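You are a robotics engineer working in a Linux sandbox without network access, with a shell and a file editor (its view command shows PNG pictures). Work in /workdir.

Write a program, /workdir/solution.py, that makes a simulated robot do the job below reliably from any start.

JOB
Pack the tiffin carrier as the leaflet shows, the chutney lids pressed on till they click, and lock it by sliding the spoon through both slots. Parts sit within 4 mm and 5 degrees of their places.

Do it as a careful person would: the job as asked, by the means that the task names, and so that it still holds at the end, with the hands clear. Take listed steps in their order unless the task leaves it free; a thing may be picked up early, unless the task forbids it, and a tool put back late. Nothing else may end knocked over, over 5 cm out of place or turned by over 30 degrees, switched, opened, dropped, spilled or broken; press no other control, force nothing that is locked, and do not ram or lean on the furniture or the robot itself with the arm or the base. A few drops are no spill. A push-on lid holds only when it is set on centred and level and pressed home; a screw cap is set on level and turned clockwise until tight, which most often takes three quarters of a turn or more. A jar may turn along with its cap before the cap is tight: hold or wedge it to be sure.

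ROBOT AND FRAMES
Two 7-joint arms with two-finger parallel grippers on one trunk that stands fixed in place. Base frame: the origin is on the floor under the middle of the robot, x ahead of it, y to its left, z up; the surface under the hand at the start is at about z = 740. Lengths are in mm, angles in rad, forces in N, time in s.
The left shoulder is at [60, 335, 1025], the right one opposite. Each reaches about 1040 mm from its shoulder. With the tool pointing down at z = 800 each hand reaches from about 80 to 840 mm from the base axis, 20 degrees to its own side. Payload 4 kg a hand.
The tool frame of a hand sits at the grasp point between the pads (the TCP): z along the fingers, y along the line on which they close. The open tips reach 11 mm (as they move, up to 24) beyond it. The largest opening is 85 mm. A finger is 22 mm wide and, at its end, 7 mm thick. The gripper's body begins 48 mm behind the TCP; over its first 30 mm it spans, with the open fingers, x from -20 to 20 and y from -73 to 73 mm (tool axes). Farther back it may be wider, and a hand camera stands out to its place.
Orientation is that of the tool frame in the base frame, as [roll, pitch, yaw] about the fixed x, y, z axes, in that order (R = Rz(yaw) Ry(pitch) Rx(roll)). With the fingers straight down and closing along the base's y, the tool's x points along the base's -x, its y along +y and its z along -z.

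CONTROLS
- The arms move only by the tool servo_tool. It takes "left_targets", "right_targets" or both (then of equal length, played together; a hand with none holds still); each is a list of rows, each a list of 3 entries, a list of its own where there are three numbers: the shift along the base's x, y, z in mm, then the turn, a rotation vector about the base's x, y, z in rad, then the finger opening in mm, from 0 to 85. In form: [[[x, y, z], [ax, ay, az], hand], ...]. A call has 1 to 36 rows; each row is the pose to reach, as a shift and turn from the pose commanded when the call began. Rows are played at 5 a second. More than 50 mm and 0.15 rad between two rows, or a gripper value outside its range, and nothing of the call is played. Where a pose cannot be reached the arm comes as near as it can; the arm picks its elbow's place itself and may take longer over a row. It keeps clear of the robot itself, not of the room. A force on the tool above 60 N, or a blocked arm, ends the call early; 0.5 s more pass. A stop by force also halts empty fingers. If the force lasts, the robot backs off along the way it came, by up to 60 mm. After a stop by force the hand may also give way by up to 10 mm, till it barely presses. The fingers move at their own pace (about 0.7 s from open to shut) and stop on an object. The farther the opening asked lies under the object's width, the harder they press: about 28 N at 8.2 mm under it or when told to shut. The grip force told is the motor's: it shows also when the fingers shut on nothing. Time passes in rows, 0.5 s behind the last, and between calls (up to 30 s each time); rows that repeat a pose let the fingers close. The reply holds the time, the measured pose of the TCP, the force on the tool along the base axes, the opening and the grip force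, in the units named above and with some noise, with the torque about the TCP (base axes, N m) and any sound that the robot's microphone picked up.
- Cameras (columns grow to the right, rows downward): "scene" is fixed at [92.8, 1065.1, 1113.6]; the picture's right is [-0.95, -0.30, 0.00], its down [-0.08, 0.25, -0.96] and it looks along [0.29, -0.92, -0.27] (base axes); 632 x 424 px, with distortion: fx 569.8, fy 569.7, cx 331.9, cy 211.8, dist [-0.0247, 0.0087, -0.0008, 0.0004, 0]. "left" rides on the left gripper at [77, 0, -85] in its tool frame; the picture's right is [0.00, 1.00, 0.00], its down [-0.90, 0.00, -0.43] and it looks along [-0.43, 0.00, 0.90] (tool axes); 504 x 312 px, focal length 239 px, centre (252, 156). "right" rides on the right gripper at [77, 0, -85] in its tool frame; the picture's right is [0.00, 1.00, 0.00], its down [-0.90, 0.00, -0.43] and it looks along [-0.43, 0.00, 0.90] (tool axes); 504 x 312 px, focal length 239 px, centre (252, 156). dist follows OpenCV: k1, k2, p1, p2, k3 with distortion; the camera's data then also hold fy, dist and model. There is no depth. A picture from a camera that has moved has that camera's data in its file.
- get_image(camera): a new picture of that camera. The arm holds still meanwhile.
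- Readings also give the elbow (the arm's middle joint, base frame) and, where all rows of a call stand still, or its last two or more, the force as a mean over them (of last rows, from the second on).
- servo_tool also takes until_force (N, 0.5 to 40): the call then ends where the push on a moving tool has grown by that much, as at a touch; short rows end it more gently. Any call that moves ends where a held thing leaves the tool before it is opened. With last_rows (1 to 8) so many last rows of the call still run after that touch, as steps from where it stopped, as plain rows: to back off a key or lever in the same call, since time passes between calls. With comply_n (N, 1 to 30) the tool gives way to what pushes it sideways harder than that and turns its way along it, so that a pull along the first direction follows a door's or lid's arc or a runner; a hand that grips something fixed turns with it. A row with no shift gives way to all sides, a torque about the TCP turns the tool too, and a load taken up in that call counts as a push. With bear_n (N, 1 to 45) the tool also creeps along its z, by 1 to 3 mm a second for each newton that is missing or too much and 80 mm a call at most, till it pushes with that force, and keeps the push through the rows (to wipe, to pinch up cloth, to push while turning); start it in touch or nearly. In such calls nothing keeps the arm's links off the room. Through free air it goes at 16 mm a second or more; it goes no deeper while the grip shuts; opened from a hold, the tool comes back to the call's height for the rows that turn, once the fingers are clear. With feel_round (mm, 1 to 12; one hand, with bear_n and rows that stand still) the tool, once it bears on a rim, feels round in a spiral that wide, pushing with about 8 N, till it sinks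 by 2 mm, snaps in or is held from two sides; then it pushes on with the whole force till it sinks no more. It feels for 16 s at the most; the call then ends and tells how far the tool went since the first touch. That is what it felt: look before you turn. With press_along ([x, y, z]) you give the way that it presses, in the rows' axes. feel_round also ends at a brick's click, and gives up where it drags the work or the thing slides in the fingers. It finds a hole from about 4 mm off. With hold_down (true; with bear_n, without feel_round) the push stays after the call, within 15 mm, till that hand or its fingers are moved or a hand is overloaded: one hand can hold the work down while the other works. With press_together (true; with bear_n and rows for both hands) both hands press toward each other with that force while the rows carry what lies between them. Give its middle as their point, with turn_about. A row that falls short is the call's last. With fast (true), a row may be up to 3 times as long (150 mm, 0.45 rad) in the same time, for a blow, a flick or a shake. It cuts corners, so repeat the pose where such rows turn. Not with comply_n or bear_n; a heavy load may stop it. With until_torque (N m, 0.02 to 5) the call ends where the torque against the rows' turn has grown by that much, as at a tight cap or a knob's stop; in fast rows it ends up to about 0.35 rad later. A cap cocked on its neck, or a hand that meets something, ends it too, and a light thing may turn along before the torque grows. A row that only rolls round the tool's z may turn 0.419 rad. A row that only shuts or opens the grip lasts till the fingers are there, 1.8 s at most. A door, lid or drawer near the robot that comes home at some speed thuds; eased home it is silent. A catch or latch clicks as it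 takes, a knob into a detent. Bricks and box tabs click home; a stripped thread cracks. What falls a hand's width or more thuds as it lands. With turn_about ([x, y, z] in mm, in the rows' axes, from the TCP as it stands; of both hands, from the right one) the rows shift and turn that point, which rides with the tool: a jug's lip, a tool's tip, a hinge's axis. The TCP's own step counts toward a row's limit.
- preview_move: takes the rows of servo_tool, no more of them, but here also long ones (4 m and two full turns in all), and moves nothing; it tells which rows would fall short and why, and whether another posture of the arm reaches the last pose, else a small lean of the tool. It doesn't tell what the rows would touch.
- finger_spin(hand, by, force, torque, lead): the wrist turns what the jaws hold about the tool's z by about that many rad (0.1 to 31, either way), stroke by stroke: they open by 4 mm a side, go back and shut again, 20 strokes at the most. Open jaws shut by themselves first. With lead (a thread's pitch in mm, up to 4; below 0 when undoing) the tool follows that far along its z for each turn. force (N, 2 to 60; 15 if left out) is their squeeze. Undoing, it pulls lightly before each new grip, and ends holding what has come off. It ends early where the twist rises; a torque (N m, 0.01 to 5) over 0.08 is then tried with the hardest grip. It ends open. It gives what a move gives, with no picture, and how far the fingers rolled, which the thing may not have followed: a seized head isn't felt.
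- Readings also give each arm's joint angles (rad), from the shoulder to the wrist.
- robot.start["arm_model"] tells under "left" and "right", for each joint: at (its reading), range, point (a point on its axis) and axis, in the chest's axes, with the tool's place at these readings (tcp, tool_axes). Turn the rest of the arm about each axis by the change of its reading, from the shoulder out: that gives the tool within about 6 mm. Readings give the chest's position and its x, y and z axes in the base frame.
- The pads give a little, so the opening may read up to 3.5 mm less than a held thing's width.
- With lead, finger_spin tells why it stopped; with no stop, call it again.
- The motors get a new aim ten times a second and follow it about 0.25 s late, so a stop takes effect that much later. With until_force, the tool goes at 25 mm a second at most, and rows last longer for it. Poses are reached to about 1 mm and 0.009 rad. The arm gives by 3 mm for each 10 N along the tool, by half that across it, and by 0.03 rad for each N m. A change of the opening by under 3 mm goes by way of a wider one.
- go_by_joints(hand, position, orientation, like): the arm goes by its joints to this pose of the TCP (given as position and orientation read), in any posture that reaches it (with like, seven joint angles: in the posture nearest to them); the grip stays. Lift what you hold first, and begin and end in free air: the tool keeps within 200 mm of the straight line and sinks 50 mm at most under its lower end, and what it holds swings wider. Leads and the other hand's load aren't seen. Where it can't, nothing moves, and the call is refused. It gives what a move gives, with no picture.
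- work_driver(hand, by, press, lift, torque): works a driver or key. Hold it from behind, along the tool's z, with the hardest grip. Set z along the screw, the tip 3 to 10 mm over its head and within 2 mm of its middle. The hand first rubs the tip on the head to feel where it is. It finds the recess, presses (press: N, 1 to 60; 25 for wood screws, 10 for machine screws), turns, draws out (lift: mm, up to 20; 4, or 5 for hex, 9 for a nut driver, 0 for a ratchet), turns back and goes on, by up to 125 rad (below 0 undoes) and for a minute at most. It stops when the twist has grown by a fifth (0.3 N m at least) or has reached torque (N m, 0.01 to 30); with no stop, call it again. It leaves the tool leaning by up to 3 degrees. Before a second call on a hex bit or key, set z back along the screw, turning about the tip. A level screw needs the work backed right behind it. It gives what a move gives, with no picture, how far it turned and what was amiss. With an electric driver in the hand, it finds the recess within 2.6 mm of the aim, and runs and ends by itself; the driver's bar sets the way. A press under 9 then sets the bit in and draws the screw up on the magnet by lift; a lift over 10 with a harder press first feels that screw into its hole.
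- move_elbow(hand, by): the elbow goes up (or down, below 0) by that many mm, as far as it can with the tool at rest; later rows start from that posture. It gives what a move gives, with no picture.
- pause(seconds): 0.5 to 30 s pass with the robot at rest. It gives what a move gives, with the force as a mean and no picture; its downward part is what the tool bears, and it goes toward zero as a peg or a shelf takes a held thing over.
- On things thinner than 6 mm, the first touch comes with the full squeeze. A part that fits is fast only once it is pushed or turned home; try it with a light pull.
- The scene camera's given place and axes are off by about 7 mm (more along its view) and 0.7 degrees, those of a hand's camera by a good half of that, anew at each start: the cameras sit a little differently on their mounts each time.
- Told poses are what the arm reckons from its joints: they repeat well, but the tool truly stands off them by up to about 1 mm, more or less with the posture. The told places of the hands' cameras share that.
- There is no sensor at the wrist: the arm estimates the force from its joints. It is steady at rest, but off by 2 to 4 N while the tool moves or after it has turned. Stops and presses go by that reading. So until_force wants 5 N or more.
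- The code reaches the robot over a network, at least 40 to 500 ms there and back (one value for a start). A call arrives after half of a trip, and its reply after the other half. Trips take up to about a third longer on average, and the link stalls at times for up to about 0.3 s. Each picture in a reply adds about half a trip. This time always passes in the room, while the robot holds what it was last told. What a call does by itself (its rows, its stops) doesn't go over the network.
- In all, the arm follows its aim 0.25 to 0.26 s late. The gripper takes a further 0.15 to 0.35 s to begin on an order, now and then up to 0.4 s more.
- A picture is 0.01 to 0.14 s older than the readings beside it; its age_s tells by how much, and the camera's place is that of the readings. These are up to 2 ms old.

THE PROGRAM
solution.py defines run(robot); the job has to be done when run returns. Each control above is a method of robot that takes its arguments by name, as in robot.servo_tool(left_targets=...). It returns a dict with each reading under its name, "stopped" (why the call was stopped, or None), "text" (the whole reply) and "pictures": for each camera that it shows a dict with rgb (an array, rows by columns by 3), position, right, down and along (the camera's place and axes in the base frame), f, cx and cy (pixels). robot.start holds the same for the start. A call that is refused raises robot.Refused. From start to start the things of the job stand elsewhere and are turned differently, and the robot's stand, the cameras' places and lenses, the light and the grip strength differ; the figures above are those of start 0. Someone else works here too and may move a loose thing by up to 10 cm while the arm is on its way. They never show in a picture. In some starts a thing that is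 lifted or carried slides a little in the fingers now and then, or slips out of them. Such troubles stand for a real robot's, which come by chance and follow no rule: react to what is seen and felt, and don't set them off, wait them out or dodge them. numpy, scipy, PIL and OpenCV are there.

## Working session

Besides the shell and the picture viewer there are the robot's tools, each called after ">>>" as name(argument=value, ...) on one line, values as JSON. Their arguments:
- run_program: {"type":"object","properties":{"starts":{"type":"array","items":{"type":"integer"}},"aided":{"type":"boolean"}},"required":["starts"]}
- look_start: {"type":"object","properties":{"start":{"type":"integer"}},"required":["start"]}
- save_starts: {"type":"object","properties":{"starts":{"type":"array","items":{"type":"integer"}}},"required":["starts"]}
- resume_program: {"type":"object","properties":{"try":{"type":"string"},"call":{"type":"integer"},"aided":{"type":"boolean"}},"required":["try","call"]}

Start 0 reads:
time_s: 0.0
left_position: [420.1, 186.8, 1086.9]
left_orientation: [3.141, 0.002, -3.14]
left_wrist_force: [0.0, 0.0, 0.0]
left_moment: [0.0, 0.0, 0.0]
left_grip_width: 85.2
left_gripper_force: 0.0
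left_joint angles: [-0.065, 0.222, -0.56, 1.511, 0.119, 1.44, 2.641]
left_elbow: [149.2, 341.9, 1435.8]
right_position: [421.7, -183.7, 1084.2]
right_orientation: [3.14, 0.001, -3.142]
right_wrist_force: [0.0, 0.0, 0.0]
right_moment: [0.0, 0.0, 0.0]
right_grip_width: 85.2
right_gripper_force: 0.0
right_joint angles: [-0.365, 0.337, -1.04, 1.501, 0.29, 1.468, 2.463]
right_elbow: [182.1, -386.2, 1424.0]
chest position: [-0.0, -0.0, 1024.8]
chest axes: [[1.0, 0.0, 0.0], [0.0, 1.0, 0.0], [0.0, 0.0, 1.0]]
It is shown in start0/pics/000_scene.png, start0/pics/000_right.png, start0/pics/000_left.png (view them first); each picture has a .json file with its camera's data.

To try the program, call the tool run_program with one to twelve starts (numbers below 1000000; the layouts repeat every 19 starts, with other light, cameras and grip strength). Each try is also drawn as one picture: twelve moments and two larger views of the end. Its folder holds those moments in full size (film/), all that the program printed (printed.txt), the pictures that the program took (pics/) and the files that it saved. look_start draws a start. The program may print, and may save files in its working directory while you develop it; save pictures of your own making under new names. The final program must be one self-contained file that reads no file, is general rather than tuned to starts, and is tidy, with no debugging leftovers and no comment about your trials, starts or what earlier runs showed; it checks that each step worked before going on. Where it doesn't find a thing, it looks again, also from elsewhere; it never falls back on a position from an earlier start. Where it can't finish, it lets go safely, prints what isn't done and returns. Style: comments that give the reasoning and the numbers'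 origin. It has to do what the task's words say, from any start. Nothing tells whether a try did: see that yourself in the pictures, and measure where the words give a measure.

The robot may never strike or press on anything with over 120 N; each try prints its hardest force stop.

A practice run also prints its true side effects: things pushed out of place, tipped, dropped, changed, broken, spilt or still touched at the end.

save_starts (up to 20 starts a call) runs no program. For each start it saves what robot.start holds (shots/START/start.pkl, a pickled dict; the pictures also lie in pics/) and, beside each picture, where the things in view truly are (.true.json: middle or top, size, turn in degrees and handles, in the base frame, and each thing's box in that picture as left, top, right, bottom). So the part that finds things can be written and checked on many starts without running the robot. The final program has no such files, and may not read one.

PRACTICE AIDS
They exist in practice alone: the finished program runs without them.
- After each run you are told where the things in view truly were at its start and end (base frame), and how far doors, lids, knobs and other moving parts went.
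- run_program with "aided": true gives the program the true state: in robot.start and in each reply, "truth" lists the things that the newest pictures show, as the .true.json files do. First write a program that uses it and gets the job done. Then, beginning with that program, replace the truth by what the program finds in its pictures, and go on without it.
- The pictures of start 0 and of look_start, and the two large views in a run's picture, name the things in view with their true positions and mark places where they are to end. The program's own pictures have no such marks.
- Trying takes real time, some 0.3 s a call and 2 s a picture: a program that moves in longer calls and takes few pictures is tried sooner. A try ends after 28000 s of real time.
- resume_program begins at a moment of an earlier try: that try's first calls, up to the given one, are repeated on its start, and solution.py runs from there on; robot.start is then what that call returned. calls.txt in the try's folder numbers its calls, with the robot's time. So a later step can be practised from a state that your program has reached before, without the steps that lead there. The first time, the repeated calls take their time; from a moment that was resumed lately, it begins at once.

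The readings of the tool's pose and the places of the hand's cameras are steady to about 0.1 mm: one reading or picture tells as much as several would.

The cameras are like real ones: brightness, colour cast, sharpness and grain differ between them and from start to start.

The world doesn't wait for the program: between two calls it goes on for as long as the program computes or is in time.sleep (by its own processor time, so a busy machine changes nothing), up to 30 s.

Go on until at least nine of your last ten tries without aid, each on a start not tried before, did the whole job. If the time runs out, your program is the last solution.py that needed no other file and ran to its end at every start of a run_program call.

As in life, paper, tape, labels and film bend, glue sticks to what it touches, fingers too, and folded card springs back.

```bash
cd /workdir && ls -laR . | head -50 && for f in start0/pics/*.json; do echo $f; cat $f; echo; done; nproc; free -g; python3 -V
```

```text
.:
total 16
drwxr-xr-x  4 agent agent 4096 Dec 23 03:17 .
drwxr-xr-x 22 root  root  4096 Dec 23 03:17 ..
drwxr-xr-x  2 agent agent 4096 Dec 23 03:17 pics
drwxr-xr-x  3 agent agent 4096 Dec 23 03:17 start0

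./pics:
total 8
drwxr-xr-x 2 agent agent 4096 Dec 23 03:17 .
drwxr-xr-x 4 agent agent 4096 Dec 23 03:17 ..

./start0:
total 12
drwxr-xr-x 3 agent agent 4096 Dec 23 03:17 .
drwxr-xr-x 4 agent agent 4096 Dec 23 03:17 ..
drwxr-xr-x 2 agent agent 4096 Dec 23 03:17 pics

./start0/pics:
total 888
drwxr-xr-x 2 agent agent   4096 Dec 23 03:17 .
drwxr-xr-x 3 agent agent   4096 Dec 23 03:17 ..
-rw-r--r-- 1 agent agent    194 Jan  1  1970 000_left.json
-rw-r--r-- 1 agent agent 264976 Jan  1  1970 000_left.png
-rw-r--r-- 1 agent agent    191 Jan  1  1970 000_right.json
-rw-r--r-- 1 agent agent 257134 Jan  1  1970 000_right.png
-rw-r--r-- 1 agent agent    274 Jan  1  1970 000_scene.json
-rw-r--r-- 1 agent agent 362955 Jan  1  1970 000_scene.png
start0/pics/000_left.json
{"position": [344.5, 187.5, 1171.5], "right": [0.0003, 1.0, -0.0019], "down": [0.9018, 0.0006, 0.4321], "along": [0.4321, -0.0019, -0.9018], "f": 239.3, "cx": 252.0, "cy": 156.0, "age_s": 0.096}
start0/pics/000_right.json
{"position": [344.1, -184.4, 1169.6], "right": [0.0002, 1.0, -0.0002], "down": [0.9024, -0.0, 0.4309], "along": [0.4309, -0.0003, -0.9024], "f": 239.3, "cx": 252.0, "cy": 156.0, "age_s": 0.1}
start0/pics/000_scene.json
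{"position": [92.8, 1065.1, 1113.6], "right": [-0.953, -0.303, 0.0], "down": [-0.0803, 0.2527, -0.9642], "along": [0.2922, -0.9189, -0.2651], "f": 569.8, "cx": 331.9, "cy": 211.8, "fy": 569.7, "dist": [-0.0247, 0.0087, -0.0008, 0.0004, 0], "model": "radial", "age_s": 0.093}
2
               total        used        free      shared  buff/cache   available
Mem:               3           0           3           0           0           3
Swap:              0           0           0
Python 3.13.15
```

View /workdir/start0/pics/000_scene.png

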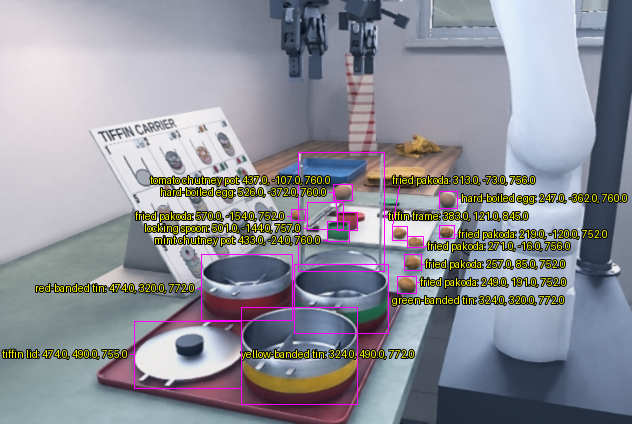

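View /workdir/start0/pics/000_left.png

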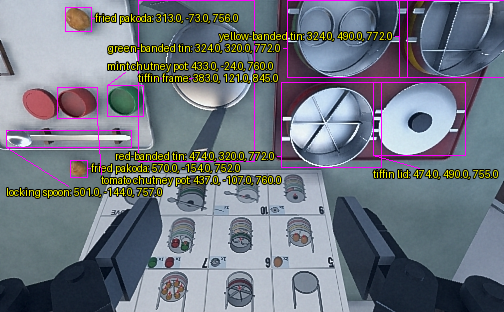

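View /workdir/start0/pics/000_right.png

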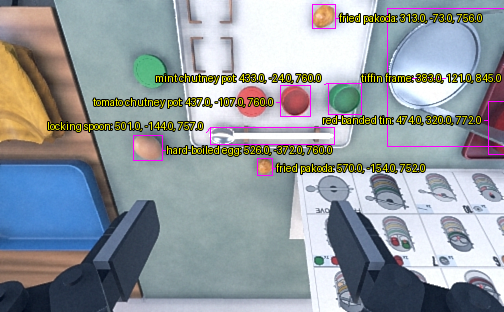

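>>> save_starts(starts=[0,1,2,3,4,5,6,7,8,9,10,11,12,13,14,15,16,17,18])

```text
shots/0: start.pkl, pics/000_scene.true.json, pics/000_right.true.json, pics/000_left.true.json
shots/1: start.pkl, pics/000_scene.true.json, pics/000_right.true.json, pics/000_left.true.json
shots/2: start.pkl, pics/000_scene.true.json, pics/000_right.true.json, pics/000_left.true.json
shots/3: start.pkl, pics/000_scene.true.json, pics/000_right.true.json, pics/000_left.true.json
shots/4: start.pkl, pics/000_scene.true.json, pics/000_right.true.json, pics/000_left.true.json
shots/5: start.pkl, pics/000_scene.true.json, pics/000_right.true.json, pics/000_left.true.json
shots/6: start.pkl, pics/000_scene.true.json, pics/000_right.true.json, pics/000_left.true.json
shots/7: start.pkl, pics/000_scene.true.json, pics/000_right.true.json, pics/000_left.true.json
shots/8: start.pkl, pics/000_scene.true.json, pics/000_right.true.json, pics/000_left.true.json
shots/9: start.pkl, pics/000_scene.true.json, pics/000_right.true.json, pics/000_left.true.json
shots/10: start.pkl, pics/000_scene.true.json, pics/000_right.true.json, pics/000_left.true.json
shots/11: start.pkl, pics/000_scene.true.json, pics/000_right.true.json, pics/000_left.true.json
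shots/12: start.pkl, pics/000_scene.true.json, pics/000_right.true.json, pics/000_left.true.json
shots/13: start.pkl, pics/000_scene.true.json, pics/000_right.true.json, pics/000_left.true.json
shots/14: start.pkl, pics/000_scene.true.json, pics/000_right.true.json, pics/000_left.true.json
shots/15: start.pkl, pics/000_scene.true.json, pics/000_right.true.json, pics/000_left.true.json
shots/16: start.pkl, pics/000_scene.true.json, pics/000_right.true.json, pics/000_left.true.json
shots/17: start.pkl, pics/000_scene.true.json, pics/000_right.true.json, pics/000_left.true.json
shots/18: start.pkl, pics/000_scene.true.json, pics/000_right.true.json, pics/000_left.true.json
```

```bash
cd /workdir && ls -R shots/0; for f in shots/0/pics/*.true.json; do echo $f; cat $f; echo; done; python3 -c "
import pickle
d=pickle.load(open('shots/0/start.pkl','rb'))
for k,v in d.items():
    if k=='pictures':
        for c,p in v.items(): print(c,{a:(b if a!='rgb' else b.shape) for a,b in p.items()})
    else: print(k,v)
"
```

```text
shots/0:
pics
start.pkl

shots/0/pics:
000_left.json
000_left.png
000_left.true.json
000_right.json
000_right.png
000_right.true.json
000_scene.json
000_scene.png
000_scene.true.json
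shots/0/pics/000_left.true.json
{"time_s": 0.0, "things": [{"name": "tiffin frame", "centre": [383.0, 121.0, 845.0], "size": [145.0, 145.0, 210.0], "yaw": 9.0, "tilt": 0, "foot_top_z": [740.0, 950.0], "box": [138, 0, 254, 161]}, {"name": "red-banded tin", "centre": [474.0, 320.0, 772.0], "size": [160.0, 136.0, 56.0], "yaw": -90.0, "tilt": 0, "foot_top_z": [744.0, 800.0], "box": [281, 82, 381, 167]}, {"name": "yellow-banded tin", "centre": [324.0, 490.0, 772.0], "size": [160.0, 136.0, 56.0], "yaw": -90.0, "tilt": 0, "foot_top_z": [744.0, 800.0], "box": [399, 0, 504, 77]}, {"name": "green-banded tin", "centre": [324.0, 320.0, 772.0], "size": [160.0, 136.0, 56.0], "yaw": -90.0, "tilt": 0, "foot_top_z": [744.0, 800.0], "box": [287, 0, 407, 77]}, {"name": "fried pakoda", "centre": [249.0, 191.0, 752.0], "size": [34.0, 30.0, 24.0], "yaw": -59.0, "tilt": 0, "foot_top_z": [740.0, 764.0]}, {"name": "fried pakoda", "centre": [219.0, -120.0, 752.0], "size": [34.0, 30.0, 24.0], "yaw": 81.0, "tilt": 0, "foot_top_z": [740.0, 764.0]}, {"name": "fried pakoda", "centre": [570.0, -154.0, 752.0], "size": [34.0, 30.0, 24.0], "yaw": -3.0, "tilt": 0, "foot_top_z": [740.0, 764.0], "box": [70, 160, 87, 177]}, {"name": "fried pakoda", "centre": [313.0, -73.0, 756.0], "size": [34.0, 30.0, 24.0], "yaw": 120.0, "tilt": 0, "foot_top_z": [744.0, 768.0], "box": [65, 7, 91, 31]}, {"name": "fried pakoda", "centre": [257.0, 85.0, 752.0], "size": [34.0, 30.0, 24.0], "yaw": 91.0, "tilt": 0, "foot_top_z": [740.0, 764.0]}, {"name": "fried pakoda", "centre": [271.0, -16.0, 756.0], "size": [34.0, 30.0, 24.0], "yaw": -101.0, "tilt": 0, "foot_top_z": [744.0, 768.0]}, {"name": "hard-boiled egg", "centre": [526.0, -372.0, 760.0], "size": [55.0, 40.0, 40.0], "yaw": 33.0, "tilt": 20, "foot_top_z": [732.0, 788.0]}, {"name":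 "hard-boiled egg", "centre": [247.0, -362.0, 760.0], "size": [55.0, 40.0, 40.0], "yaw": -73.0, "tilt": 20, "foot_top_z": [732.0, 788.0]}, {"name": "mint chutney pot", "centre": [433.0, -24.0, 760.0], "size": [46.0, 46.0, 32.0], "yaw": -147.0, "tilt": 0, "foot_top_z": [744.0, 776.0], "box": [107, 85, 143, 116]}, {"name": "tomato chutney pot", "centre": [437.0, -107.0, 760.0], "size": [46.0, 46.0, 32.0], "yaw": -90.0, "tilt": 0, "foot_top_z": [744.0, 776.0], "box": [57, 87, 97, 118]}, {"name": "tiffin lid", "centre": [474.0, 490.0, 755.0], "size": [160.0, 136.0, 22.0], "yaw": -90.0, "tilt": 0, "foot_top_z": [744.0, 766.0], "box": [373, 82, 465, 155]}, {"name": "locking spoon", "centre": [501.0, -144.0, 757.0], "size": [225.0, 32.0, 8.0], "yaw": -90.0, "tilt": 0, "foot_top_z": [753.0, 761.0], "box": [6, 130, 131, 147]}]}
shots/0/pics/000_right.true.json
{"time_s": 0.0, "things": [{"name": "tiffin frame", "centre": [383.0, 121.0, 845.0], "size": [145.0, 145.0, 210.0], "yaw": 9.0, "tilt": 0, "foot_top_z": [740.0, 950.0], "box": [387, 8, 504, 146]}, {"name": "red-banded tin", "centre": [474.0, 320.0, 772.0], "size": [160.0, 136.0, 56.0], "yaw": -90.0, "tilt": 0, "foot_top_z": [744.0, 800.0], "box": [488, 101, 504, 154]}, {"name": "yellow-banded tin", "centre": [324.0, 490.0, 772.0], "size": [160.0, 136.0, 56.0], "yaw": -90.0, "tilt": 0, "foot_top_z": [744.0, 800.0]}, {"name": "green-banded tin", "centre": [324.0, 320.0, 772.0], "size": [160.0, 136.0, 56.0], "yaw": -90.0, "tilt": 0, "foot_top_z": [744.0, 800.0]}, {"name": "fried pakoda", "centre": [249.0, 191.0, 752.0], "size": [34.0, 30.0, 24.0], "yaw": -59.0, "tilt": 0, "foot_top_z": [740.0, 764.0]}, {"name": "fried pakoda", "centre": [219.0, -120.0, 752.0], "size": [34.0, 30.0, 24.0], "yaw": 81.0, "tilt": 0, "foot_top_z": [740.0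, 764.0]}, {"name": "fried pakoda", "centre": [570.0, -154.0, 752.0], "size": [34.0, 30.0, 24.0], "yaw": -3.0, "tilt": 0, "foot_top_z": [740.0, 764.0], "box": [257, 158, 272, 175]}, {"name": "fried pakoda", "centre": [313.0, -73.0, 756.0], "size": [34.0, 30.0, 24.0], "yaw": 120.0, "tilt": 0, "foot_top_z": [744.0, 768.0], "box": [312, 4, 335, 28]}, {"name": "fried pakoda", "centre": [257.0, 85.0, 752.0], "size": [34.0, 30.0, 24.0], "yaw": 91.0, "tilt": 0, "foot_top_z": [740.0, 764.0]}, {"name": "fried pakoda", "centre": [271.0, -16.0, 756.0], "size": [34.0, 30.0, 24.0], "yaw": -101.0, "tilt": 0, "foot_top_z": [744.0, 768.0]}, {"name": "hard-boiled egg", "centre": [526.0, -372.0, 760.0], "size": [55.0, 40.0, 40.0], "yaw": 33.0, "tilt": 20, "foot_top_z": [732.0, 788.0], "box": [133, 135, 162, 160]}, {"name": "hard-boiled egg", "centre": [247.0, -362.0, 760.0], "size": [55.0, 40.0, 40.0], "yaw": -73.0, "tilt": 20, "foot_top_z": [732.0, 788.0]}, {"name": "mint chutney pot", "centre": [433.0, -24.0, 760.0], "size": [46.0, 46.0, 32.0], "yaw": -147.0, "tilt": 0, "foot_top_z": [744.0, 776.0], "box": [328, 83, 361, 114]}, {"name": "tomato chutney pot", "centre": [437.0, -107.0, 760.0], "size": [46.0, 46.0, 32.0], "yaw": -90.0, "tilt": 0, "foot_top_z": [744.0, 776.0], "box": [280, 85, 310, 116]}, {"name": "tiffin lid", "centre": [474.0, 490.0, 755.0], "size": [160.0, 136.0, 22.0], "yaw": -90.0, "tilt": 0, "foot_top_z": [744.0, 766.0]}, {"name": "locking spoon", "centre": [501.0, -144.0, 757.0], "size": [225.0, 32.0, 8.0], "yaw": -90.0, "tilt": 0, "foot_top_z": [753.0, 761.0], "box": [210, 127, 334, 144]}]}
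shots/0/pics/000_scene.true.json
{"time_s": 0.0, "things": [{"name": "tiffin frame", "centre": [383.0, 121.0, 845.0], "size": [145.0, 145.0, 210.0], "yaw": 9.0, "tilt": 0, "foot_top_z": [740.0, 950.0], "box": [298, 152, 384, 271]}, {"name": "red-banded tin", "centre": [474.0, 320.0, 772.0], "size": [160.0, 136.0, 56.0], "yaw": -90.0, "tilt": 0, "foot_top_z": [744.0, 800.0], "box": [201, 254, 292, 320]}, {"name": "yellow-banded tin", "centre": [324.0, 490.0, 772.0], "size": [160.0, 136.0, 56.0], "yaw": -90.0, "tilt": 0, "foot_top_z": [744.0, 800.0], "box": [241, 307, 357, 404]}, {"name": "green-banded tin", "centre": [324.0, 320.0, 772.0], "size": [160.0, 136.0, 56.0], "yaw": -90.0, "tilt": 0, "foot_top_z": [744.0, 800.0], "box": [294, 264, 388, 333]}, {"name": "fried pakoda", "centre": [249.0, 191.0, 752.0], "size": [34.0, 30.0, 24.0], "yaw": -59.0, "tilt": 0, "foot_top_z": [740.0, 764.0], "box": [397, 276, 416, 293]}, {"name": "fried pakoda", "centre": [219.0, -120.0, 752.0], "size": [34.0, 30.0, 24.0], "yaw": 81.0, "tilt": 0, "foot_top_z": [740.0, 764.0], "box": [439, 225, 454, 238]}, {"name": "fried pakoda", "centre": [570.0, -154.0, 752.0], "size": [34.0, 30.0, 24.0], "yaw": -3.0, "tilt": 0, "foot_top_z": [740.0, 764.0], "box": [291, 209, 305, 220]}, {"name": "fried pakoda", "centre": [313.0, -73.0, 756.0], "size": [34.0, 30.0, 24.0], "yaw": 120.0, "tilt": 0, "foot_top_z": [744.0, 768.0], "box": [392, 226, 407, 240]}, {"name": "fried pakoda", "centre": [257.0, 85.0, 752.0], "size": [34.0, 30.0, 24.0], "yaw": 91.0, "tilt": 0, "foot_top_z": [740.0, 764.0], "box": [404, 254, 421, 270]}, {"name": "fried pakoda", "centre": [271.0, -16.0, 756.0], "size": [34.0, 30.0, 24.0], "yaw": -101.0, "tilt": 0, "foot_top_z": [744.0, 768.0], "box": [407, 236, 423, 247]}, {"name": "hard-boiled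 egg", "centre": [526.0, -372.0, 760.0], "size": [55.0, 40.0, 40.0], "yaw": 33.0, "tilt": 20, "foot_top_z": [732.0, 788.0], "box": [333, 184, 352, 200]}, {"name": "hard-boiled egg", "centre": [247.0, -362.0, 760.0], "size": [55.0, 40.0, 40.0], "yaw": -73.0, "tilt": 20, "foot_top_z": [732.0, 788.0], "box": [439, 191, 457, 208]}, {"name": "mint chutney pot", "centre": [433.0, -24.0, 760.0], "size": [46.0, 46.0, 32.0], "yaw": -147.0, "tilt": 0, "foot_top_z": [744.0, 776.0], "box": [327, 221, 349, 241]}, {"name": "tomato chutney pot", "centre": [437.0, -107.0, 760.0], "size": [46.0, 46.0, 32.0], "yaw": -90.0, "tilt": 0, "foot_top_z": [744.0, 776.0], "box": [337, 212, 357, 230]}, {"name": "tiffin lid", "centre": [474.0, 490.0, 755.0], "size": [160.0, 136.0, 22.0], "yaw": -90.0, "tilt": 0, "foot_top_z": [744.0, 766.0], "box": [134, 321, 241, 388]}, {"name": "locking spoon", "centre": [501.0, -144.0, 757.0], "size": [225.0, 32.0, 8.0], "yaw": -90.0, "tilt": 0, "foot_top_z": [753.0, 761.0], "box": [307, 202, 343, 229]}]}
stopped None
text time_s: 0.0
left_position: [420.1, 186.8, 1086.9]
left_orientation: [3.141, 0.002, -3.14]
left_wrist_force: [0.0, 0.0, 0.0]
left_moment: [0.0, 0.0, 0.0]
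left_grip_width: 85.2
left_gripper_force: 0.0
left_joint angles: [-0.065, 0.222, -0.56, 1.511, 0.119, 1.44, 2.641]
left_elbow: [149.2, 341.9, 1435.8]
right_position: [421.7, -183.7, 1084.2]
right_orientation: [3.14, 0.001, -3.142]
right_wrist_force: [0.0, 0.0, 0.0]
right_moment: [0.0, 0.0, 0.0]
right_grip_width: 85.2
right_gripper_force: 0.0
right_joint angles: [-0.365, 0.337, -1.04, 1.501, 0.29, 1.468, 2.463]
right_elbow: [182.1, -386.2, 1424.0]
chest position: [-0.0, -0.0, 1024.8]
chest axes: [[1.0, 0.0, 0.0], [0.0, 1.0, 0.0], [0.0, 0.0, 1.0]]
time_s 0.0
left_position [420.1, 186.8, 1086.9]
left_orientation [3.141, 0.002, -3.14]
left_wrist_force [0.0, 0.0, 0.0]
left_moment [0.0, 0.0, 0.0]
left_grip_width 85.2
left_gripper_force 0.0
left_joint angles [-0.065, 0.222, -0.56, 1.511, 0.119, 1.44, 2.641]
left_elbow [149.2, 341.9, 1435.8]
right_position [421.7, -183.7, 1084.2]
right_orientation [3.14, 0.001, -3.142]
right_wrist_force [0.0, 0.0, 0.0]
right_moment [0.0, 0.0, 0.0]
right_grip_width 85.2
right_gripper_force 0.0
right_joint angles [-0.365, 0.337, -1.04, 1.501, 0.29, 1.468, 2.463]
right_elbow [182.1, -386.2, 1424.0]
chest position [-0.0, -0.0, 1024.8]
chest axes [[1.0, 0.0, 0.0], [0.0, 1.0, 0.0], [0.0, 0.0, 1.0]]
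scene {'position': array([  92.8, 1065.1, 1113.6]), 'right': array([-0.953, -0.303,  0.   ]), 'down': array([-0.0803,  0.2527, -0.9642]), 'along': array([ 0.2922, -0.9189, -0.2651]), 'f': 569.8, 'cx': 331.9, 'cy': 211.8, 'fy': 569.7, 'dist': array([-0.0247,  0.0087, -0.0008,  0.0004,  0.    ]), 'model': 'radial', 'age_s': 0.093, 'rgb': (424, 632, 3)}
right {'position': array([ 344.1, -184.4, 1169.6]), 'right': array([ 2.e-04,  1.e+00, -2.e-04]), 'down': array([ 0.9024, -0.    ,  0.4309]), 'along': array([ 4.309e-01, -3.000e-04, -9.024e-01]), 'f': 239.3, 'cx': 252.0, 'cy': 156.0, 'age_s': 0.1, 'rgb': (312, 504, 3)}
left {'position': array([ 344.5,  187.5, 1171.5]), 'right': array([ 3.0e-04,  1.0e+00, -1.9e-03]), 'down': array([9.018e-01, 6.000e-04, 4.321e-01]), 'along': array([ 0.4321, -0.0019, -0.9018]), 'f': 239.3, 'cx': 252.0, 'cy': 156.0, 'age_s': 0.096, 'rgb': (312, 504, 3)}
arm_model {'left': {'at': [-0.06545, 0.22218, -0.5606, 1.51128, 0.11868, 1.43972, 2.64138], 'range': [[-3.05433, 3.05433], [-2.19911, 2.19911], [-3.05433, 3.05433], [0.03491, 2.53073], [-3.05433, 3.05433], [-2.04204, 2.04204], [-3.05433, 3.05433]], 'point': [[60.0, 330.0, -128.4], [59.6, 335.4, 0.0], [105.5, 344.8, 205.2], [148.8, 342.2, 411.2], [327.3, 237.6, 385.2], [419.5, 187.2, 371.6], [419.8, 186.9, 204.2]], 'axis': [[0.0, 0.0, -1.0], [-0.0654, 0.9979, 0.0], [0.2198, 0.0144, 0.9754], [0.4621, 0.8791, -0.1171], [0.8707, -0.4748, -0.1282], [0.4788, 0.8779, 0.0004], [0.0024, -0.0008, -1.0]], 'slides': [False, False, False, False, False, False, False], 'tcp': [420.1, 186.7, 62.1], 'tool_axes': [[-1.0, -0.0009, -0.0024], [-0.0009, 1.0, -0.0008], [0.0024, -0.0008, -1.0]]}, 'right': {'at': [-0.36512, 0.33615, -1.03969, 1.50168, 0.28955, 1.46747, 2.46283], 'range': [[-3.05433, 3.05433], [-2.19911,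 2.19911], [-3.05433, 3.05433], [0.03491, 2.53073], [-3.05433, 3.05433], [-2.04204, 2.04204], [-3.05433, 3.05433]], 'point': [[60.0, -330.0, -128.4], [58.1, -335.0, 0.0], [120.6, -365.8, 198.6], [181.7, -385.7, 399.0], [339.4, -250.5, 379.7], [421.3, -184.2, 368.9], [421.3, -183.8, 201.5]], 'axis': [[0.0, 0.0, 1.0], [0.3571, 0.9341, 0.0], [-0.3081, 0.1178, -0.944], [-0.5794, 0.7638, 0.2844], [-0.774, -0.625, 0.1015], [-0.6282, 0.7781, 0.0003], [-0.0011, -0.0013, 1.0]], 'slides': [False, False, False, False, False, False, False], 'tcp': [421.5, -183.7, 59.4], 'tool_axes': [[-1.0, -0.0004, -0.0011], [-0.0004, 1.0, 0.0013], [0.0011, 0.0013, -1.0]]}}
```

```bash
cd /workdir && pip list 2>/dev/null; which gcc g++ cc
```

```text
which: no gcc in (/usr/local/sbin:/usr/local/bin:/usr/sbin:/usr/bin:/sbin:/bin)
which: no g++ in (/usr/local/sbin:/usr/local/bin:/usr/sbin:/usr/bin:/sbin:/bin)
which: no cc in (/usr/local/sbin:/usr/local/bin:/usr/sbin:/usr/bin:/sbin:/bin)
```

```bash
cd /workdir && mkdir -p dev tmp && cat > dev/montage.py <<'E'
import sys,cv2,numpy as np
def montage(ims,cols,out,scale=1.0,labels=None):
    ims=[cv2.imread(i) if isinstance(i,str) else i for i in ims]
    ims=[cv2.resize(i,None,fx=scale,fy=scale,interpolation=cv2.INTER_CUBIC if scale>1 else cv2.INTER_AREA) for i in ims]
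    h=max(i.shape[0] for i in ims);w=max(i.shape[1] for i in ims)
    rows=(len(ims)+cols-1)//cols
    M=np.zeros((rows*h,cols*w,3),np.uint8)
    for k,i in enumerate(ims):
        r,c=divmod(k,cols)
        M[r*h:r*h+i.shape[0],c*w:c*w+i.shape[1]]=i
        if labels: cv2.putText(M,str(labels[k]),(c*w+3,r*h+14),0,0.5,(0,255,255),1)
    cv2.imwrite(out,M)
if __name__=='__main__':
    out=sys.argv[1];cols=int(sys.argv[2]);sc=float(sys.argv[3])
    montage(sys.argv[4:],cols,out,sc,[ '/'.join(a.split('/')[-3:]).replace('/pics','') for a in sys.argv[4:]])
E
python3 - <<'E'
import json,pickle,numpy,scipy,cv2,PIL
print(numpy.__version__,scipy.__version__,cv2.__version__,PIL.__version__)
for s in range(19):
    t=json.load(open(f'/workdir/shots/{s}/pics/000_scene.true.json'))['things']
    d=pickle.load(open(f'/workdir/shots/{s}/start.pkl','rb'))
    print('==',s,d['left_position'],d['right_position'],d['chest position'],d['pictures']['scene']['position'],d['pictures']['scene']['rgb'].shape,d['pictures']['left']['f'],d['pictures']['right']['f'])
    print('; '.join(f"{x['name'].replace('fried ','').replace('-banded','').replace('hard-boiled ','').replace(' chutney','')} {[int(v) for v in x['centre']]} {int(x['yaw'])}" for x in t))
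E
python3 dev/montage.py tmp/m1.png 3 1 shots/{0,1,2,3,4,5,6,7,8}/pics/000_scene.png;python3 dev/montage.py tmp/m2.png 3 1 shots/{9,10,11,12,13,14,15,16,17}/pics/000_scene.png
```

```text
2.3.5 1.16.1 4.12.0 12.3.0
== 0 [420.1, 186.8, 1086.9] [421.7, -183.7, 1084.2] [-0.0, -0.0, 1024.8] [  92.8 1065.1 1113.6] (424, 632, 3) 239.3 239.3
tiffin frame [383, 121, 845] 9; red tin [474, 320, 772] -90; yellow tin [324, 490, 772] -90; green tin [324, 320, 772] -90; pakoda [249, 191, 752] -59; pakoda [219, -120, 752] 81; pakoda [570, -154, 752] -3; pakoda [313, -73, 756] 120; pakoda [257, 85, 752] 91; pakoda [271, -16, 756] -101; egg [526, -372, 760] 33; egg [247, -362, 760] -73; mint pot [433, -24, 760] -147; tomato pot [437, -107, 760] -90; tiffin lid [474, 490, 755] -90; locking spoon [501, -144, 757] -90
== 1 [474.8, 263.3, 1026.6] [435.9, -145.7, 1050.0] [0.1, -0.0, 1024.9] [ 188.6 -782.6 1249. ] (424, 632, 3) 239.3 239.3
tiffin frame [488, 157, 845] -94; red tin [524, 370, 772] -90; yellow tin [374, 540, 772] -90; green tin [374, 370, 772] -90; pakoda [341, 17, 756] -90; pakoda [399, -298, 752] 21; pakoda [277, 68, 752] 155; pakoda [369, -135, 756] -8; pakoda [312, 133, 752] 143; pakoda [274, -111, 752] -172; egg [416, -61, 764] -61; egg [667, -259, 760] 170; mint pot [613, -131, 756] -123; tomato pot [419, 17, 760] 115; tiffin lid [524, 540, 755] -90; locking spoon [551, -94, 757] -90
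== 2 [424.2, 339.3, 1082.4] [529.8, -120.1, 1006.2] [-0.1, -0.1, 1024.9] [  57.4 1507.1 1358.6] (424, 632, 3) 239.3 239.3
tiffin frame [459, 270, 845] -90; red tin [505, 463, 772] -89; yellow tin [352, 631, 772] -89; green tin [355, 461, 772] -89; pakoda [251, 144, 752] -54; pakoda [305, -199, 752] 94; pakoda [572, 281, 752] 157; pakoda [322, 324, 752] 113; pakoda [403, 57, 756] 178; pakoda [349, 7, 756] 155; egg [574, -172, 760] -166; egg [480, 43, 764] -137; mint pot [273, 31, 756] -116; tomato pot [308, 242, 756] 20; tiffin lid [502, 633, 755] -89; locking spoon [551, 6, 757] -90
== 3 [497.2, 310.6, 1014.2] [375.3, -29.4, 1069.5] [0.0, -0.1, 1024.9] [ -72.1  980.1 1294.2] (424, 632, 3) 239.3 239.3
tiffin frame [513, 226, 845] -101; red tin [574, 420, 772] -90; yellow tin [424, 590, 772] -90; green tin [424, 420, 772] -90; pakoda [370, 259, 752] 160; pakoda [321, -115, 752] -12; pakoda [328, 52, 752] 143; pakoda [657, -38, 752] 22; pakoda [453, 7, 756] 178; pakoda [457, 78, 756] 155; egg [573, -263, 760] -128; egg [401, -135, 764] -102; mint pot [368, 167, 756] 130; tomato pot [537, -7, 760] -90; tiffin lid [574, 590, 755] -90; locking spoon [601, -44, 757] -90
== 4 [508.8, 191.2, 1016.5] [435.7, -147.5, 1112.4] [-0.1, 0.0, 1024.9] [  -38.1 -1107.1  1353.3] (424, 632, 3) 239.3 239.3
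tiffin frame [420, 116, 845] -91; red tin [470, 310, 772] -90; yellow tin [319, 479, 772] -90; green tin [320, 309, 772] -90; pakoda [223, 112, 752] 20; pakoda [369, -365, 752] -179; pakoda [235, 172, 752] 166; pakoda [541, 27, 752] -108; pakoda [280, 90, 752] -91; pakoda [578, -139, 752] -12; egg [229, -264, 760] -66; egg [445, -344, 760] -8; mint pot [577, -214, 756] -55; tomato pot [223, -107, 756] -163; tiffin lid [469, 480, 755] -90; locking spoon [501, -144, 757] -90
== 5 [482.5, 400.1, 1087.7] [374.2, -39.0, 1086.9] [-0.0, -0.0, 1024.8] [ -39.6 1028.6 1124.1] (424, 632, 3) 239.3 239.3
tiffin frame [573, 219, 845] -94; red tin [574, 420, 772] -90; yellow tin [424, 590, 772] -90; green tin [424, 420, 772] -90; pakoda [402, 211, 752] -150; pakoda [471, -241, 752] 123; pakoda [383, 65, 756] -16; pakoda [476, -87, 756] 6; pakoda [331, 281, 752] 103; pakoda [465, 8, 756] 160; egg [679, -54, 760] -57; egg [361, -261, 760] 45; mint pot [525, 78, 760] 146; tomato pot [542, -239, 756] -2; tiffin lid [574, 590, 755] -90; locking spoon [601, -44, 757] -90
== 6 [458.9, 292.1, 1023.9] [447.3, -108.0, 1113.5] [0.0, -0.0, 1024.8] [ 308.8 1061.8 1175.6] (424, 632, 3) 239.3 239.3
tiffin frame [558, 176, 845] -95; red tin [598, 365, 772] -91; yellow tin [450, 537, 772] -91; green tin [448, 367, 772] -91; pakoda [676, 178, 752] -8; pakoda [419, -6, 756] 71; pakoda [404, 91, 752] 84; pakoda [585, -68, 756] 48; pakoda [418, 222, 752] -138; pakoda [726, -138, 752] 78; egg [510, -185, 764] 99; egg [413, -268, 760] -117; mint pot [356, -116, 756] 18; tomato pot [504, -303, 756] -10; tiffin lid [600, 535, 755] -91; locking spoon [651, -93, 757] -90
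== 7 [436.2, 324.7, 1068.0] [375.7, -26.4, 1017.2] [0.1, 0.1, 1024.8] [ 161.  1076.4 1291.2] (424, 632, 3) 239.3 239.3
tiffin frame [463, 228, 845] -90; red tin [524, 420, 772] -90; yellow tin [374, 590, 772] -90; green tin [374, 420, 772] -90; pakoda [575, 173, 752] -53; pakoda [259, 278, 752] 140; pakoda [400, -247, 752] 110; pakoda [441, 0, 756] 123; pakoda [346, 232, 752] -70; pakoda [344, -304, 752] -84; egg [345, -142, 764] -90; egg [363, -65, 764] -116; mint pot [274, 23, 756] -136; tomato pot [280, 197, 756] -165; tiffin lid [524, 590, 755] -90; locking spoon [551, -43, 757] -90
== 8 [529.1, 123.5, 1007.0] [478.5, -259.9, 1084.7] [-0.1, -0.1, 1024.8] [ 161.4 -872.7 1325.2] (424, 632, 3) 239.3 239.3
tiffin frame [505, 52, 845] -90; red tin [574, 270, 772] -90; yellow tin [424, 440, 772] -90; green tin [424, 270, 772] -90; pakoda [368, 52, 752] 25; pakoda [411, -73, 756] -78; pakoda [319, -197, 752] 92; pakoda [628, 29, 752] 106; pakoda [378, -8, 752] 65; pakoda [310, -115, 752] 41; egg [455, -406, 760] -113; egg [516, -319, 764] -6; mint pot [537, -85, 760] -90; tomato pot [674, -231, 756] -71; tiffin lid [574, 440, 755] -90; locking spoon [601, -193, 757] -90
== 9 [486.9, 242.0, 1074.1] [494.2, -225.8, 1028.2] [-0.1, -0.2, 1024.7] [ -34.1 1055.9 1085.4] (424, 632, 3) 239.3 239.3
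tiffin frame [406, 211, 845] -96; red tin [474, 420, 772] -90; yellow tin [324, 590, 772] -90; green tin [324, 420, 772] -90; pakoda [291, 67, 756] -90; pakoda [439, -253, 752] -14; pakoda [218, -27, 752] -167; pakoda [364, 20, 756] -147; pakoda [633, -39, 752] 87; pakoda [227, -91, 752] 126; egg [227, -174, 761] 9; egg [367, -142, 764] -90; mint pot [360, -254, 756] -79; tomato pot [279, 215, 756] 14; tiffin lid [474, 590, 755] -90; locking spoon [501, -43, 757] -90
== 10 [459.5, 426.4, 1072.8] [375.7, -26.0, 1080.2] [0.1, -0.0, 1024.8] [ 132.  1084.2 1166.3] (424, 632, 3) 239.3 239.3
tiffin frame [491, 220, 845] 111; red tin [569, 422, 772] -90; yellow tin [419, 592, 772] -90; green tin [419, 422, 772] -90; pakoda [348, 288, 752] 37; pakoda [467, -144, 756] 90; pakoda [542, -132, 756] -95; pakoda [323, 7, 752] -40; pakoda [630, 258, 752] 69; pakoda [414, -70, 756] -38; egg [395, -142, 764] -90; egg [680, -63, 760] -73; mint pot [526, 79, 760] -5; tomato pot [398, -253, 756] -166; tiffin lid [569, 592, 755] -90; locking spoon [601, -44, 757] -90
== 11 [441.7, 128.0, 1047.9] [512.8, -384.1, 1038.3] [0.0, -0.0, 1024.7] [ -31.7 1033.8 1076.9] (424, 632, 3) 239.3 239.3
tiffin frame [411, 108, 845] -80; red tin [456, 308, 772] -93; yellow tin [316, 487, 772] -93; green tin [306, 317, 772] -93; pakoda [252, 132, 752] -67; pakoda [529, 45, 752] 1; pakoda [577, -147, 752] 95; pakoda [289, -193, 756] 174; pakoda [353, -93, 756] 178; pakoda [287, -63, 756] -7; egg [567, -216, 760] 168; egg [367, -242, 764] -90; mint pot [552, -350, 756] 148; tomato pot [425, -63, 760] -113; tiffin lid [465, 478, 755] -93; locking spoon [501, -143, 757] -90
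== 12 [472.3, 268.9, 1042.1] [452.6, -79.1, 1092.0] [-0.2, -0.0, 1024.8] [ 161.4  995.7 1330.8] (424, 632, 3) 239.3 239.3
tiffin frame [401, 154, 845] 0; red tin [524, 370, 772] -90; yellow tin [374, 540, 772] -90; green tin [374, 370, 772] -90; pakoda [294, 210, 752] -78; pakoda [549, 133, 752] 106; pakoda [284, -245, 752] 102; pakoda [378, -45, 756] 138; pakoda [562, 214, 752] 22; pakoda [270, -169, 752] -11; egg [727, -188, 760] 81; egg [275, -58, 760] -40; mint pot [466, -30, 760] -173; tomato pot [392, -311, 756] -22; tiffin lid [524, 540, 755] -90; locking spoon [551, -93, 757] -90
== 13 [508.3, 355.8, 1010.7] [452.2, -81.5, 1025.0] [-0.1, 0.2, 1024.9] [  -5.7  980.7 1289.3] (424, 632, 3) 239.3 239.3
tiffin frame [412, 180, 845] -91; red tin [514, 372, 772] -88; yellow tin [358, 537, 772] -88; green tin [364, 367, 772] -88; pakoda [575, 154, 752] 171; pakoda [392, 24, 756] -19; pakoda [465, -198, 756] 46; pakoda [384, -356, 752] -35; pakoda [294, 103, 752] -136; pakoda [679, -181, 752] -161; egg [456, 32, 764] 100; egg [620, -295, 760] 17; mint pot [273, -5, 756] 28; tomato pot [392, -136, 760] 70; tiffin lid [508, 542, 755] -88; locking spoon [551, -93, 757] -90
== 14 [418.7, 346.3, 1115.9] [373.5, -42.2, 1033.3] [0.1, -0.0, 1025.0] [  83.7 1019.  1309.7] (424, 632, 3) 239.3 239.3
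tiffin frame [455, 216, 845] -87; red tin [498, 410, 772] -90; yellow tin [347, 580, 772] -90; green tin [348, 410, 772] -90; pakoda [567, 269, 752] -87; pakoda [443, -263, 752] 173; pakoda [272, 29, 752] -140; pakoda [625, -105, 752] -100; pakoda [403, 7, 756] 178; pakoda [401, -142, 756] 102; egg [345, -142, 764] -90; egg [350, -258, 760] 130; mint pot [317, 165, 756] 129; tomato pot [407, -70, 760] 65; tiffin lid [497, 580, 755] -90; locking spoon [551, -44, 757] -90
== 15 [483.8, 247.6, 1081.0] [443.4, -123.2, 1095.0] [-0.1, 0.0, 1024.8] [  45.6 1014.6 1101.4] (424, 632, 3) 239.3 239.3
tiffin frame [527, 162, 845] -87; red tin [574, 370, 772] -90; yellow tin [424, 540, 772] -90; green tin [424, 370, 772] -90; pakoda [366, 221, 752] -2; pakoda [331, -188, 752] 117; pakoda [469, -203, 756] 46; pakoda [737, -181, 752] 125; pakoda [453, -43, 756] 178; pakoda [351, -308, 752] -145; egg [384, 21, 764] -146; egg [539, -312, 760] 13; mint pot [339, 104, 756] 14; tomato pot [485, 28, 760] 23; tiffin lid [574, 540, 755] -90; locking spoon [601, -94, 757] -90
== 16 [452.0, 85.9, 1033.0] [427.1, -336.6, 1076.3] [-0.1, -0.0, 1024.7] [ -15.2 -872.8 1078.7] (424, 632, 3) 239.3 239.3
tiffin frame [357, 70, 845] 78; red tin [474, 270, 772] -90; yellow tin [324, 440, 772] -90; green tin [324, 270, 772] -90; pakoda [226, 65, 752] 173; pakoda [232, 5, 752] -25; pakoda [589, -215, 752] -44; pakoda [500, 129, 752] -122; pakoda [378, -393, 752] 125; pakoda [469, -406, 752] 10; egg [254, -390, 760] -152; egg [366, -102, 764] 158; mint pot [437, -85, 760] -90; tomato pot [360, -174, 760] 115; tiffin lid [474, 440, 755] -90; locking spoon [501, -193, 757] -90
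== 17 [439.5, 134.8, 1079.6] [512.6, -181.0, 1045.0] [-0.0, 0.1, 1024.9] [  34.6 -742.1 1162.9] (424, 632, 3) 239.3 239.3
tiffin frame [480, 153, 845] -85; red tin [524, 374, 772] -89; yellow tin [373, 543, 772] -89; green tin [374, 373, 772] -89; pakoda [347, 157, 752] -153; pakoda [460, 27, 756] -132; pakoda [261, 73, 752] -49; pakoda [392, -131, 756] 142; pakoda [403, -43, 756] 178; pakoda [608, -64, 752] 96; egg [314, -310, 760] 134; egg [488, -295, 760] 40; mint pot [403, -292, 756] -139; tomato pot [331, 233, 756] 143; tiffin lid [523, 544, 755] -89; locking spoon [551, -94, 757] -90
== 18 [451.0, 88.2, 1043.7] [486.7, -239.4, 1007.4] [0.1, -0.0, 1025.0] [ 233.6  939.7 1276. ] (424, 632, 3) 239.3 239.3
tiffin frame [490, 54, 845] -93; red tin [568, 270, 772] -89; yellow tin [416, 438, 772] -89; green tin [418, 268, 772] -89; pakoda [378, 99, 752] -177; pakoda [314, -268, 752] 87; pakoda [631, -442, 752] -139; pakoda [370, 13, 752] 19; pakoda [453, -143, 756] 178; pakoda [633, 2, 752] 39; egg [473, -301, 764] 101; egg [464, -465, 760] 150; mint pot [471, -209, 760] 158; tomato pot [670, -190, 756] 89; tiffin lid [566, 440, 755] -89; locking spoon [601, -193, 757] -90
```

View /workdir/tmp/m1.png

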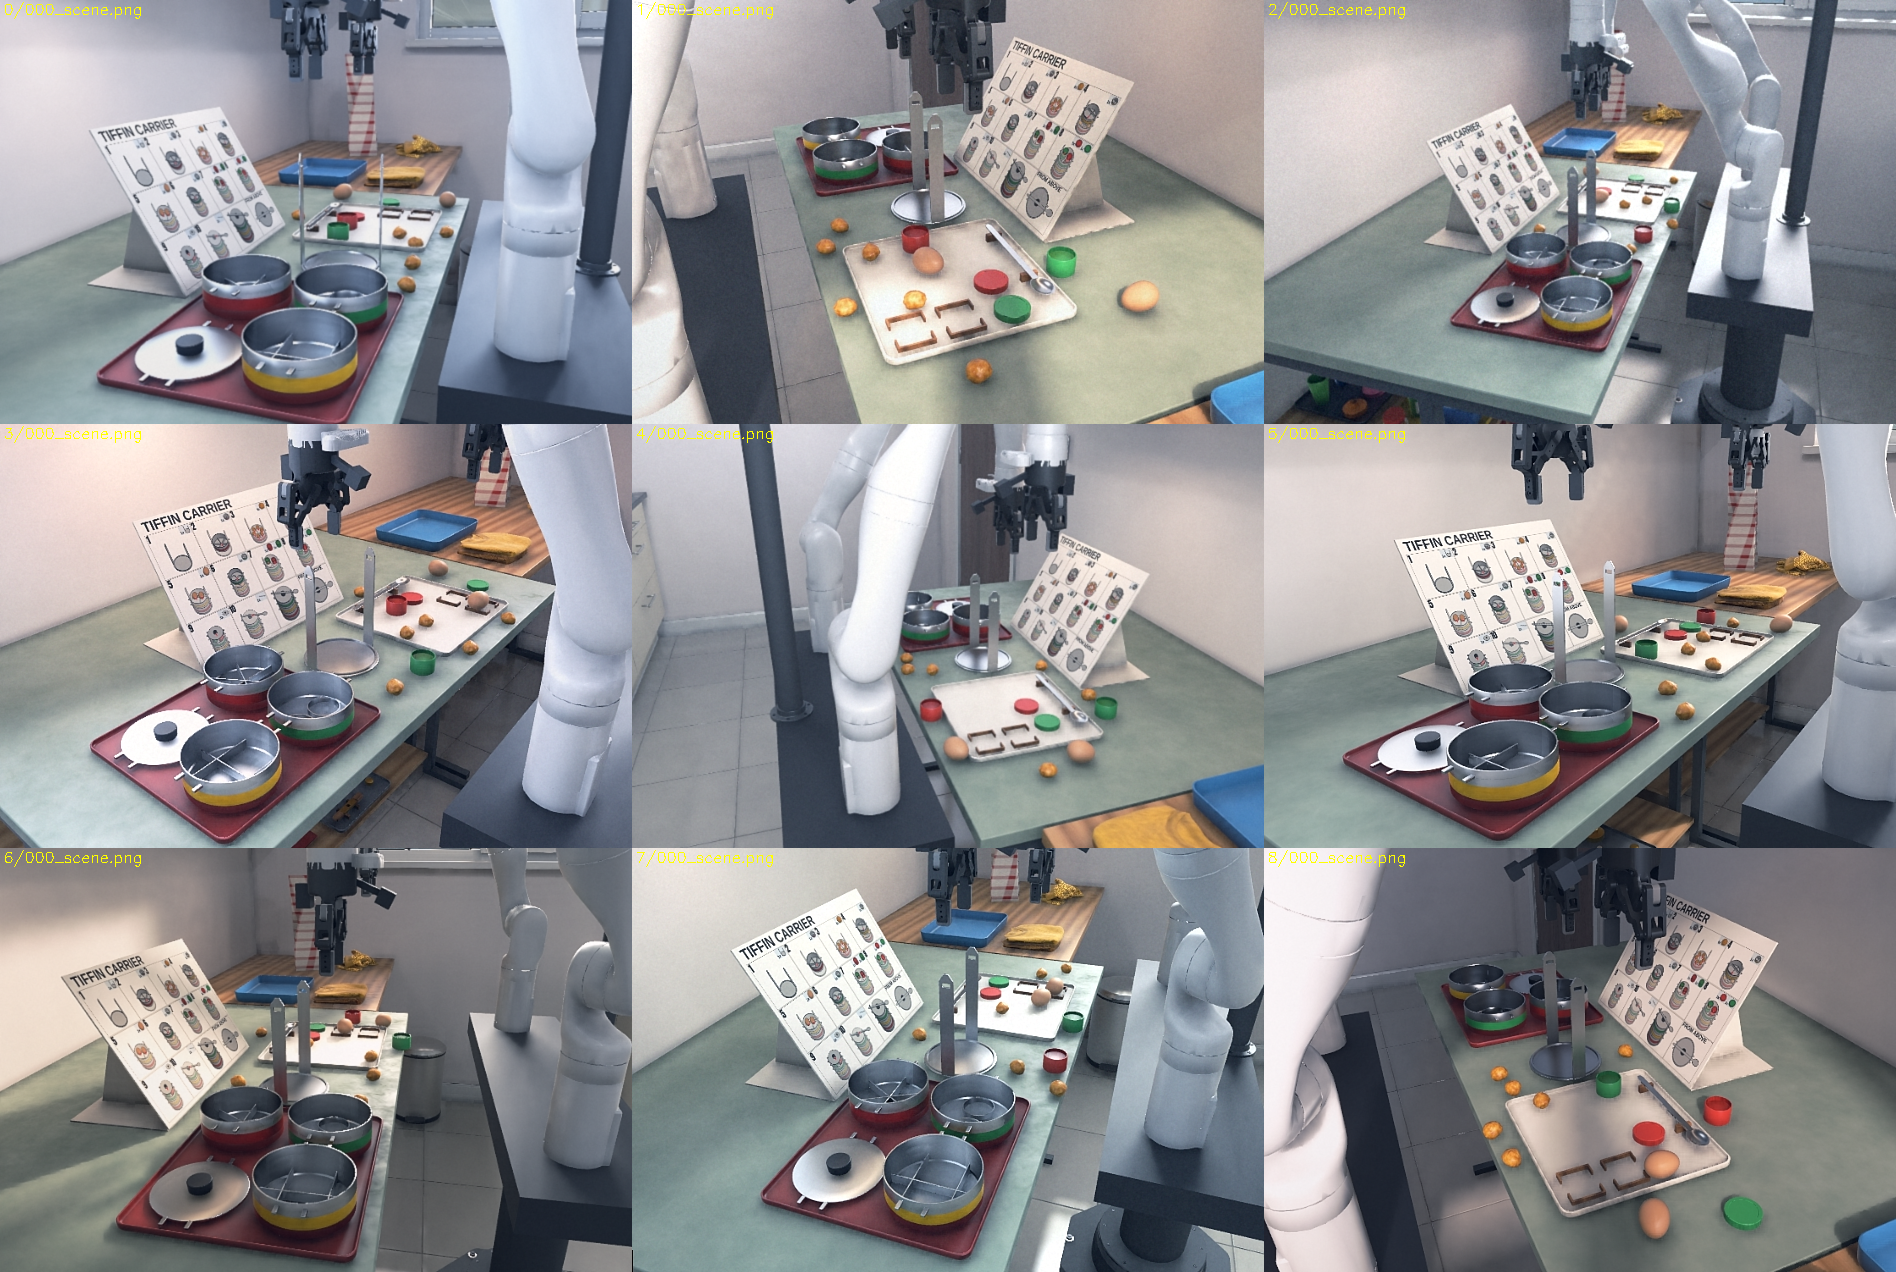

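```bash
cd /workdir && cat > dev/base.py <<'E'
import numpy as np, cv2, pickle
from scipy.spatial.transform import Rotation as Rot
DOWN=np.diag([-1.,1.,-1.])
def Rz(a): return Rot.from_rotvec([0,0,a]).as_matrix()
def Ry(a): return Rot.from_rotvec([0,a,0]).as_matrix()
def Rx(a): return Rot.from_rotvec([a,0,0]).as_matrix()
def down(yaw=0,lean=0): return Rz(np.radians(yaw))@Ry(-np.radians(lean))@DOWN
CAM=np.array([77.,0,-85]); ALONG=np.array([-0.431,0,0.902])
class Arm:
    def __init__(s,robot,name):
        s.r=robot;s.n=name;s.take(robot.start);s.sync();s.g=min(85,s.w)
    def take(s,rep):
        s.rep=rep;n=s.n
        s.p=np.array(rep[n+'_position']);s.R=Rot.from_euler('xyz',rep[n+'_orientation']).as_matrix()
        s.w=rep[n+'_grip_width'];s.f=np.array(rep[n+'_wrist_force']);s.stop=rep['stopped']
    def sync(s): s.cp=s.p.copy();s.cR=s.R.copy()
    def go(s,p=None,R=None,g=None,step=45,astep=0.14,hold=0,say=False,**kw):
        p=s.cp if p is None else np.array(p,float);R=s.cR if R is None else R
        if g is not None:s.g=g
        d=p-s.cp;rv=Rot.from_matrix(R@s.cR.T).as_rotvec()
        n=int(max(1,np.ceil(np.linalg.norm(d)/step),np.ceil(np.linalg.norm(rv)/astep)))
        k=0
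        while k<n:
            m=min(36-hold,n-k)
            rows=[[list(map(float,d*i/n)),list(map(float,rv*i/n)),float(s.g)] for i in range(1,m+1)]
            k+=m
            if k==n: rows+=[rows[-1]]*hold
            s.take(s.r.servo_tool(**{s.n+'_targets':rows},**kw))
            if s.stop:
                print('STOP',s.n,s.stop,s.p,s.f);s.sync();return False
        s.cp=p.copy();s.cR=R.copy()
        if 'bear_n' in kw or 'comply_n' in kw: s.sync()
        if say or np.linalg.norm(s.p-p)>3: print(s.n,'t',s.rep['time_s'],'aim',p.round(1),'at',s.p,'w',s.w,'f',s.f,list(s.rep['pictures']))
        return True
    def look(s,target,dist,yaw=0,lean=0):
        R=down(yaw,lean)
        return np.array(target)-R@(CAM+ALONG*dist),R
    def pic(s,name=None,cam=None):
        cam=cam or s.n
        rep=s.r.get_image(camera=cam);p=rep['pictures'][cam]
        if name:
            p=dict(p);p['truth']=rep.get('truth');p['tcp']=s.p;p['R']=s.R;p['w']=s.w
            pickle.dump(p,open(name+'.pkl','wb'))
        return p
E
cat > dev/e1.py <<'E'
def run(robot):
    L=Arm(robot,'left');R=Arm(robot,'right')
    print(robot.start.get('truth'))
    R.go([400,-350,1100])
    print(R.rep['text']); print(R.rep.keys())
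    c=np.array([660,140,860.])
    L.go([480,140,1090],down(0,25))
    L.go(*L.look(c,330,0,20),say=True);L.pic('leaf')
    print(robot.get_image(camera='left')['text'])
    up=np.array([0.57,0,0.82])
    for i,u in enumerate((95,10)):
        for j,y in enumerate((70,-70)):
            L.go(*L.look(c+up*u+[0,y,0],200,0,25),say=True);L.pic(f'leaf{i}{j}')
E
cat dev/base.py dev/e1.py > solution.py
python3 - <<'E'
import pickle,numpy as np,cv2
d=pickle.load(open('/workdir/shots/0/start.pkl','rb'))['pictures']
def ray(c,u,v):
    r=c['along']+c['right']*(u-c['cx'])/c['f']+c['down']*(v-c['cy'])/c['f'];return r/np.linalg.norm(r)
def onz(c,u,v,z):
    r=ray(c,u,v);return c['position']+r*(z-c['position'][2])/r[2]
print(onz(d['left'],100,168,742),onz(d['left'],325,168,742))
c=d['scene']
for u,v,y in((90,129,335),(220,108,-120),(182,296,335)):
    r=ray(c,u,v);print(c['position']+r*(y-c['position'][1])/r[1])
E
```

```text
[ 577.65746317 -123.80700911  742.        ] [577.32207933 335.35615528 742.        ]
[ 718.2509928   335.         1003.25505575]
[ 739.36492823 -120.          996.51731478]
[576.3281464  335.         742.48805284]
```

```bash
cd /workdir && cat > dev/e1.py <<'E'
def run(robot):
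    L=Arm(robot,'left');R=Arm(robot,'right')
    print(robot.start.get('truth'))
    R.go([400,-350,1100])
    print(R.rep['text']); print(R.rep.keys())
    c=np.array([652,105,870.])
    L.go([480,105,1090],down(0,25))
    L.go(*L.look(c,310,0,20),say=True);L.pic('leaf')
    print(robot.get_image(camera='left')['text'])
    up=np.array([0.5,0,0.866])
    for i,u in enumerate((70,-10)):
        for j,y in enumerate((110,-110)):
            L.go(*L.look(c+up*u+[0,y,0],200,0,15),say=True);L.pic(f'leaf{i}{j}')
    L.go([520,-10,1020])
    for j,y in enumerate((-110,110)):
        L.go(*L.look(c+up*-80+[0,y,0],220,0,-5),say=True);L.pic(f'leaf2{j}')
E
cat dev/base.py dev/e1.py > solution.py
```

```text
(no output)
```

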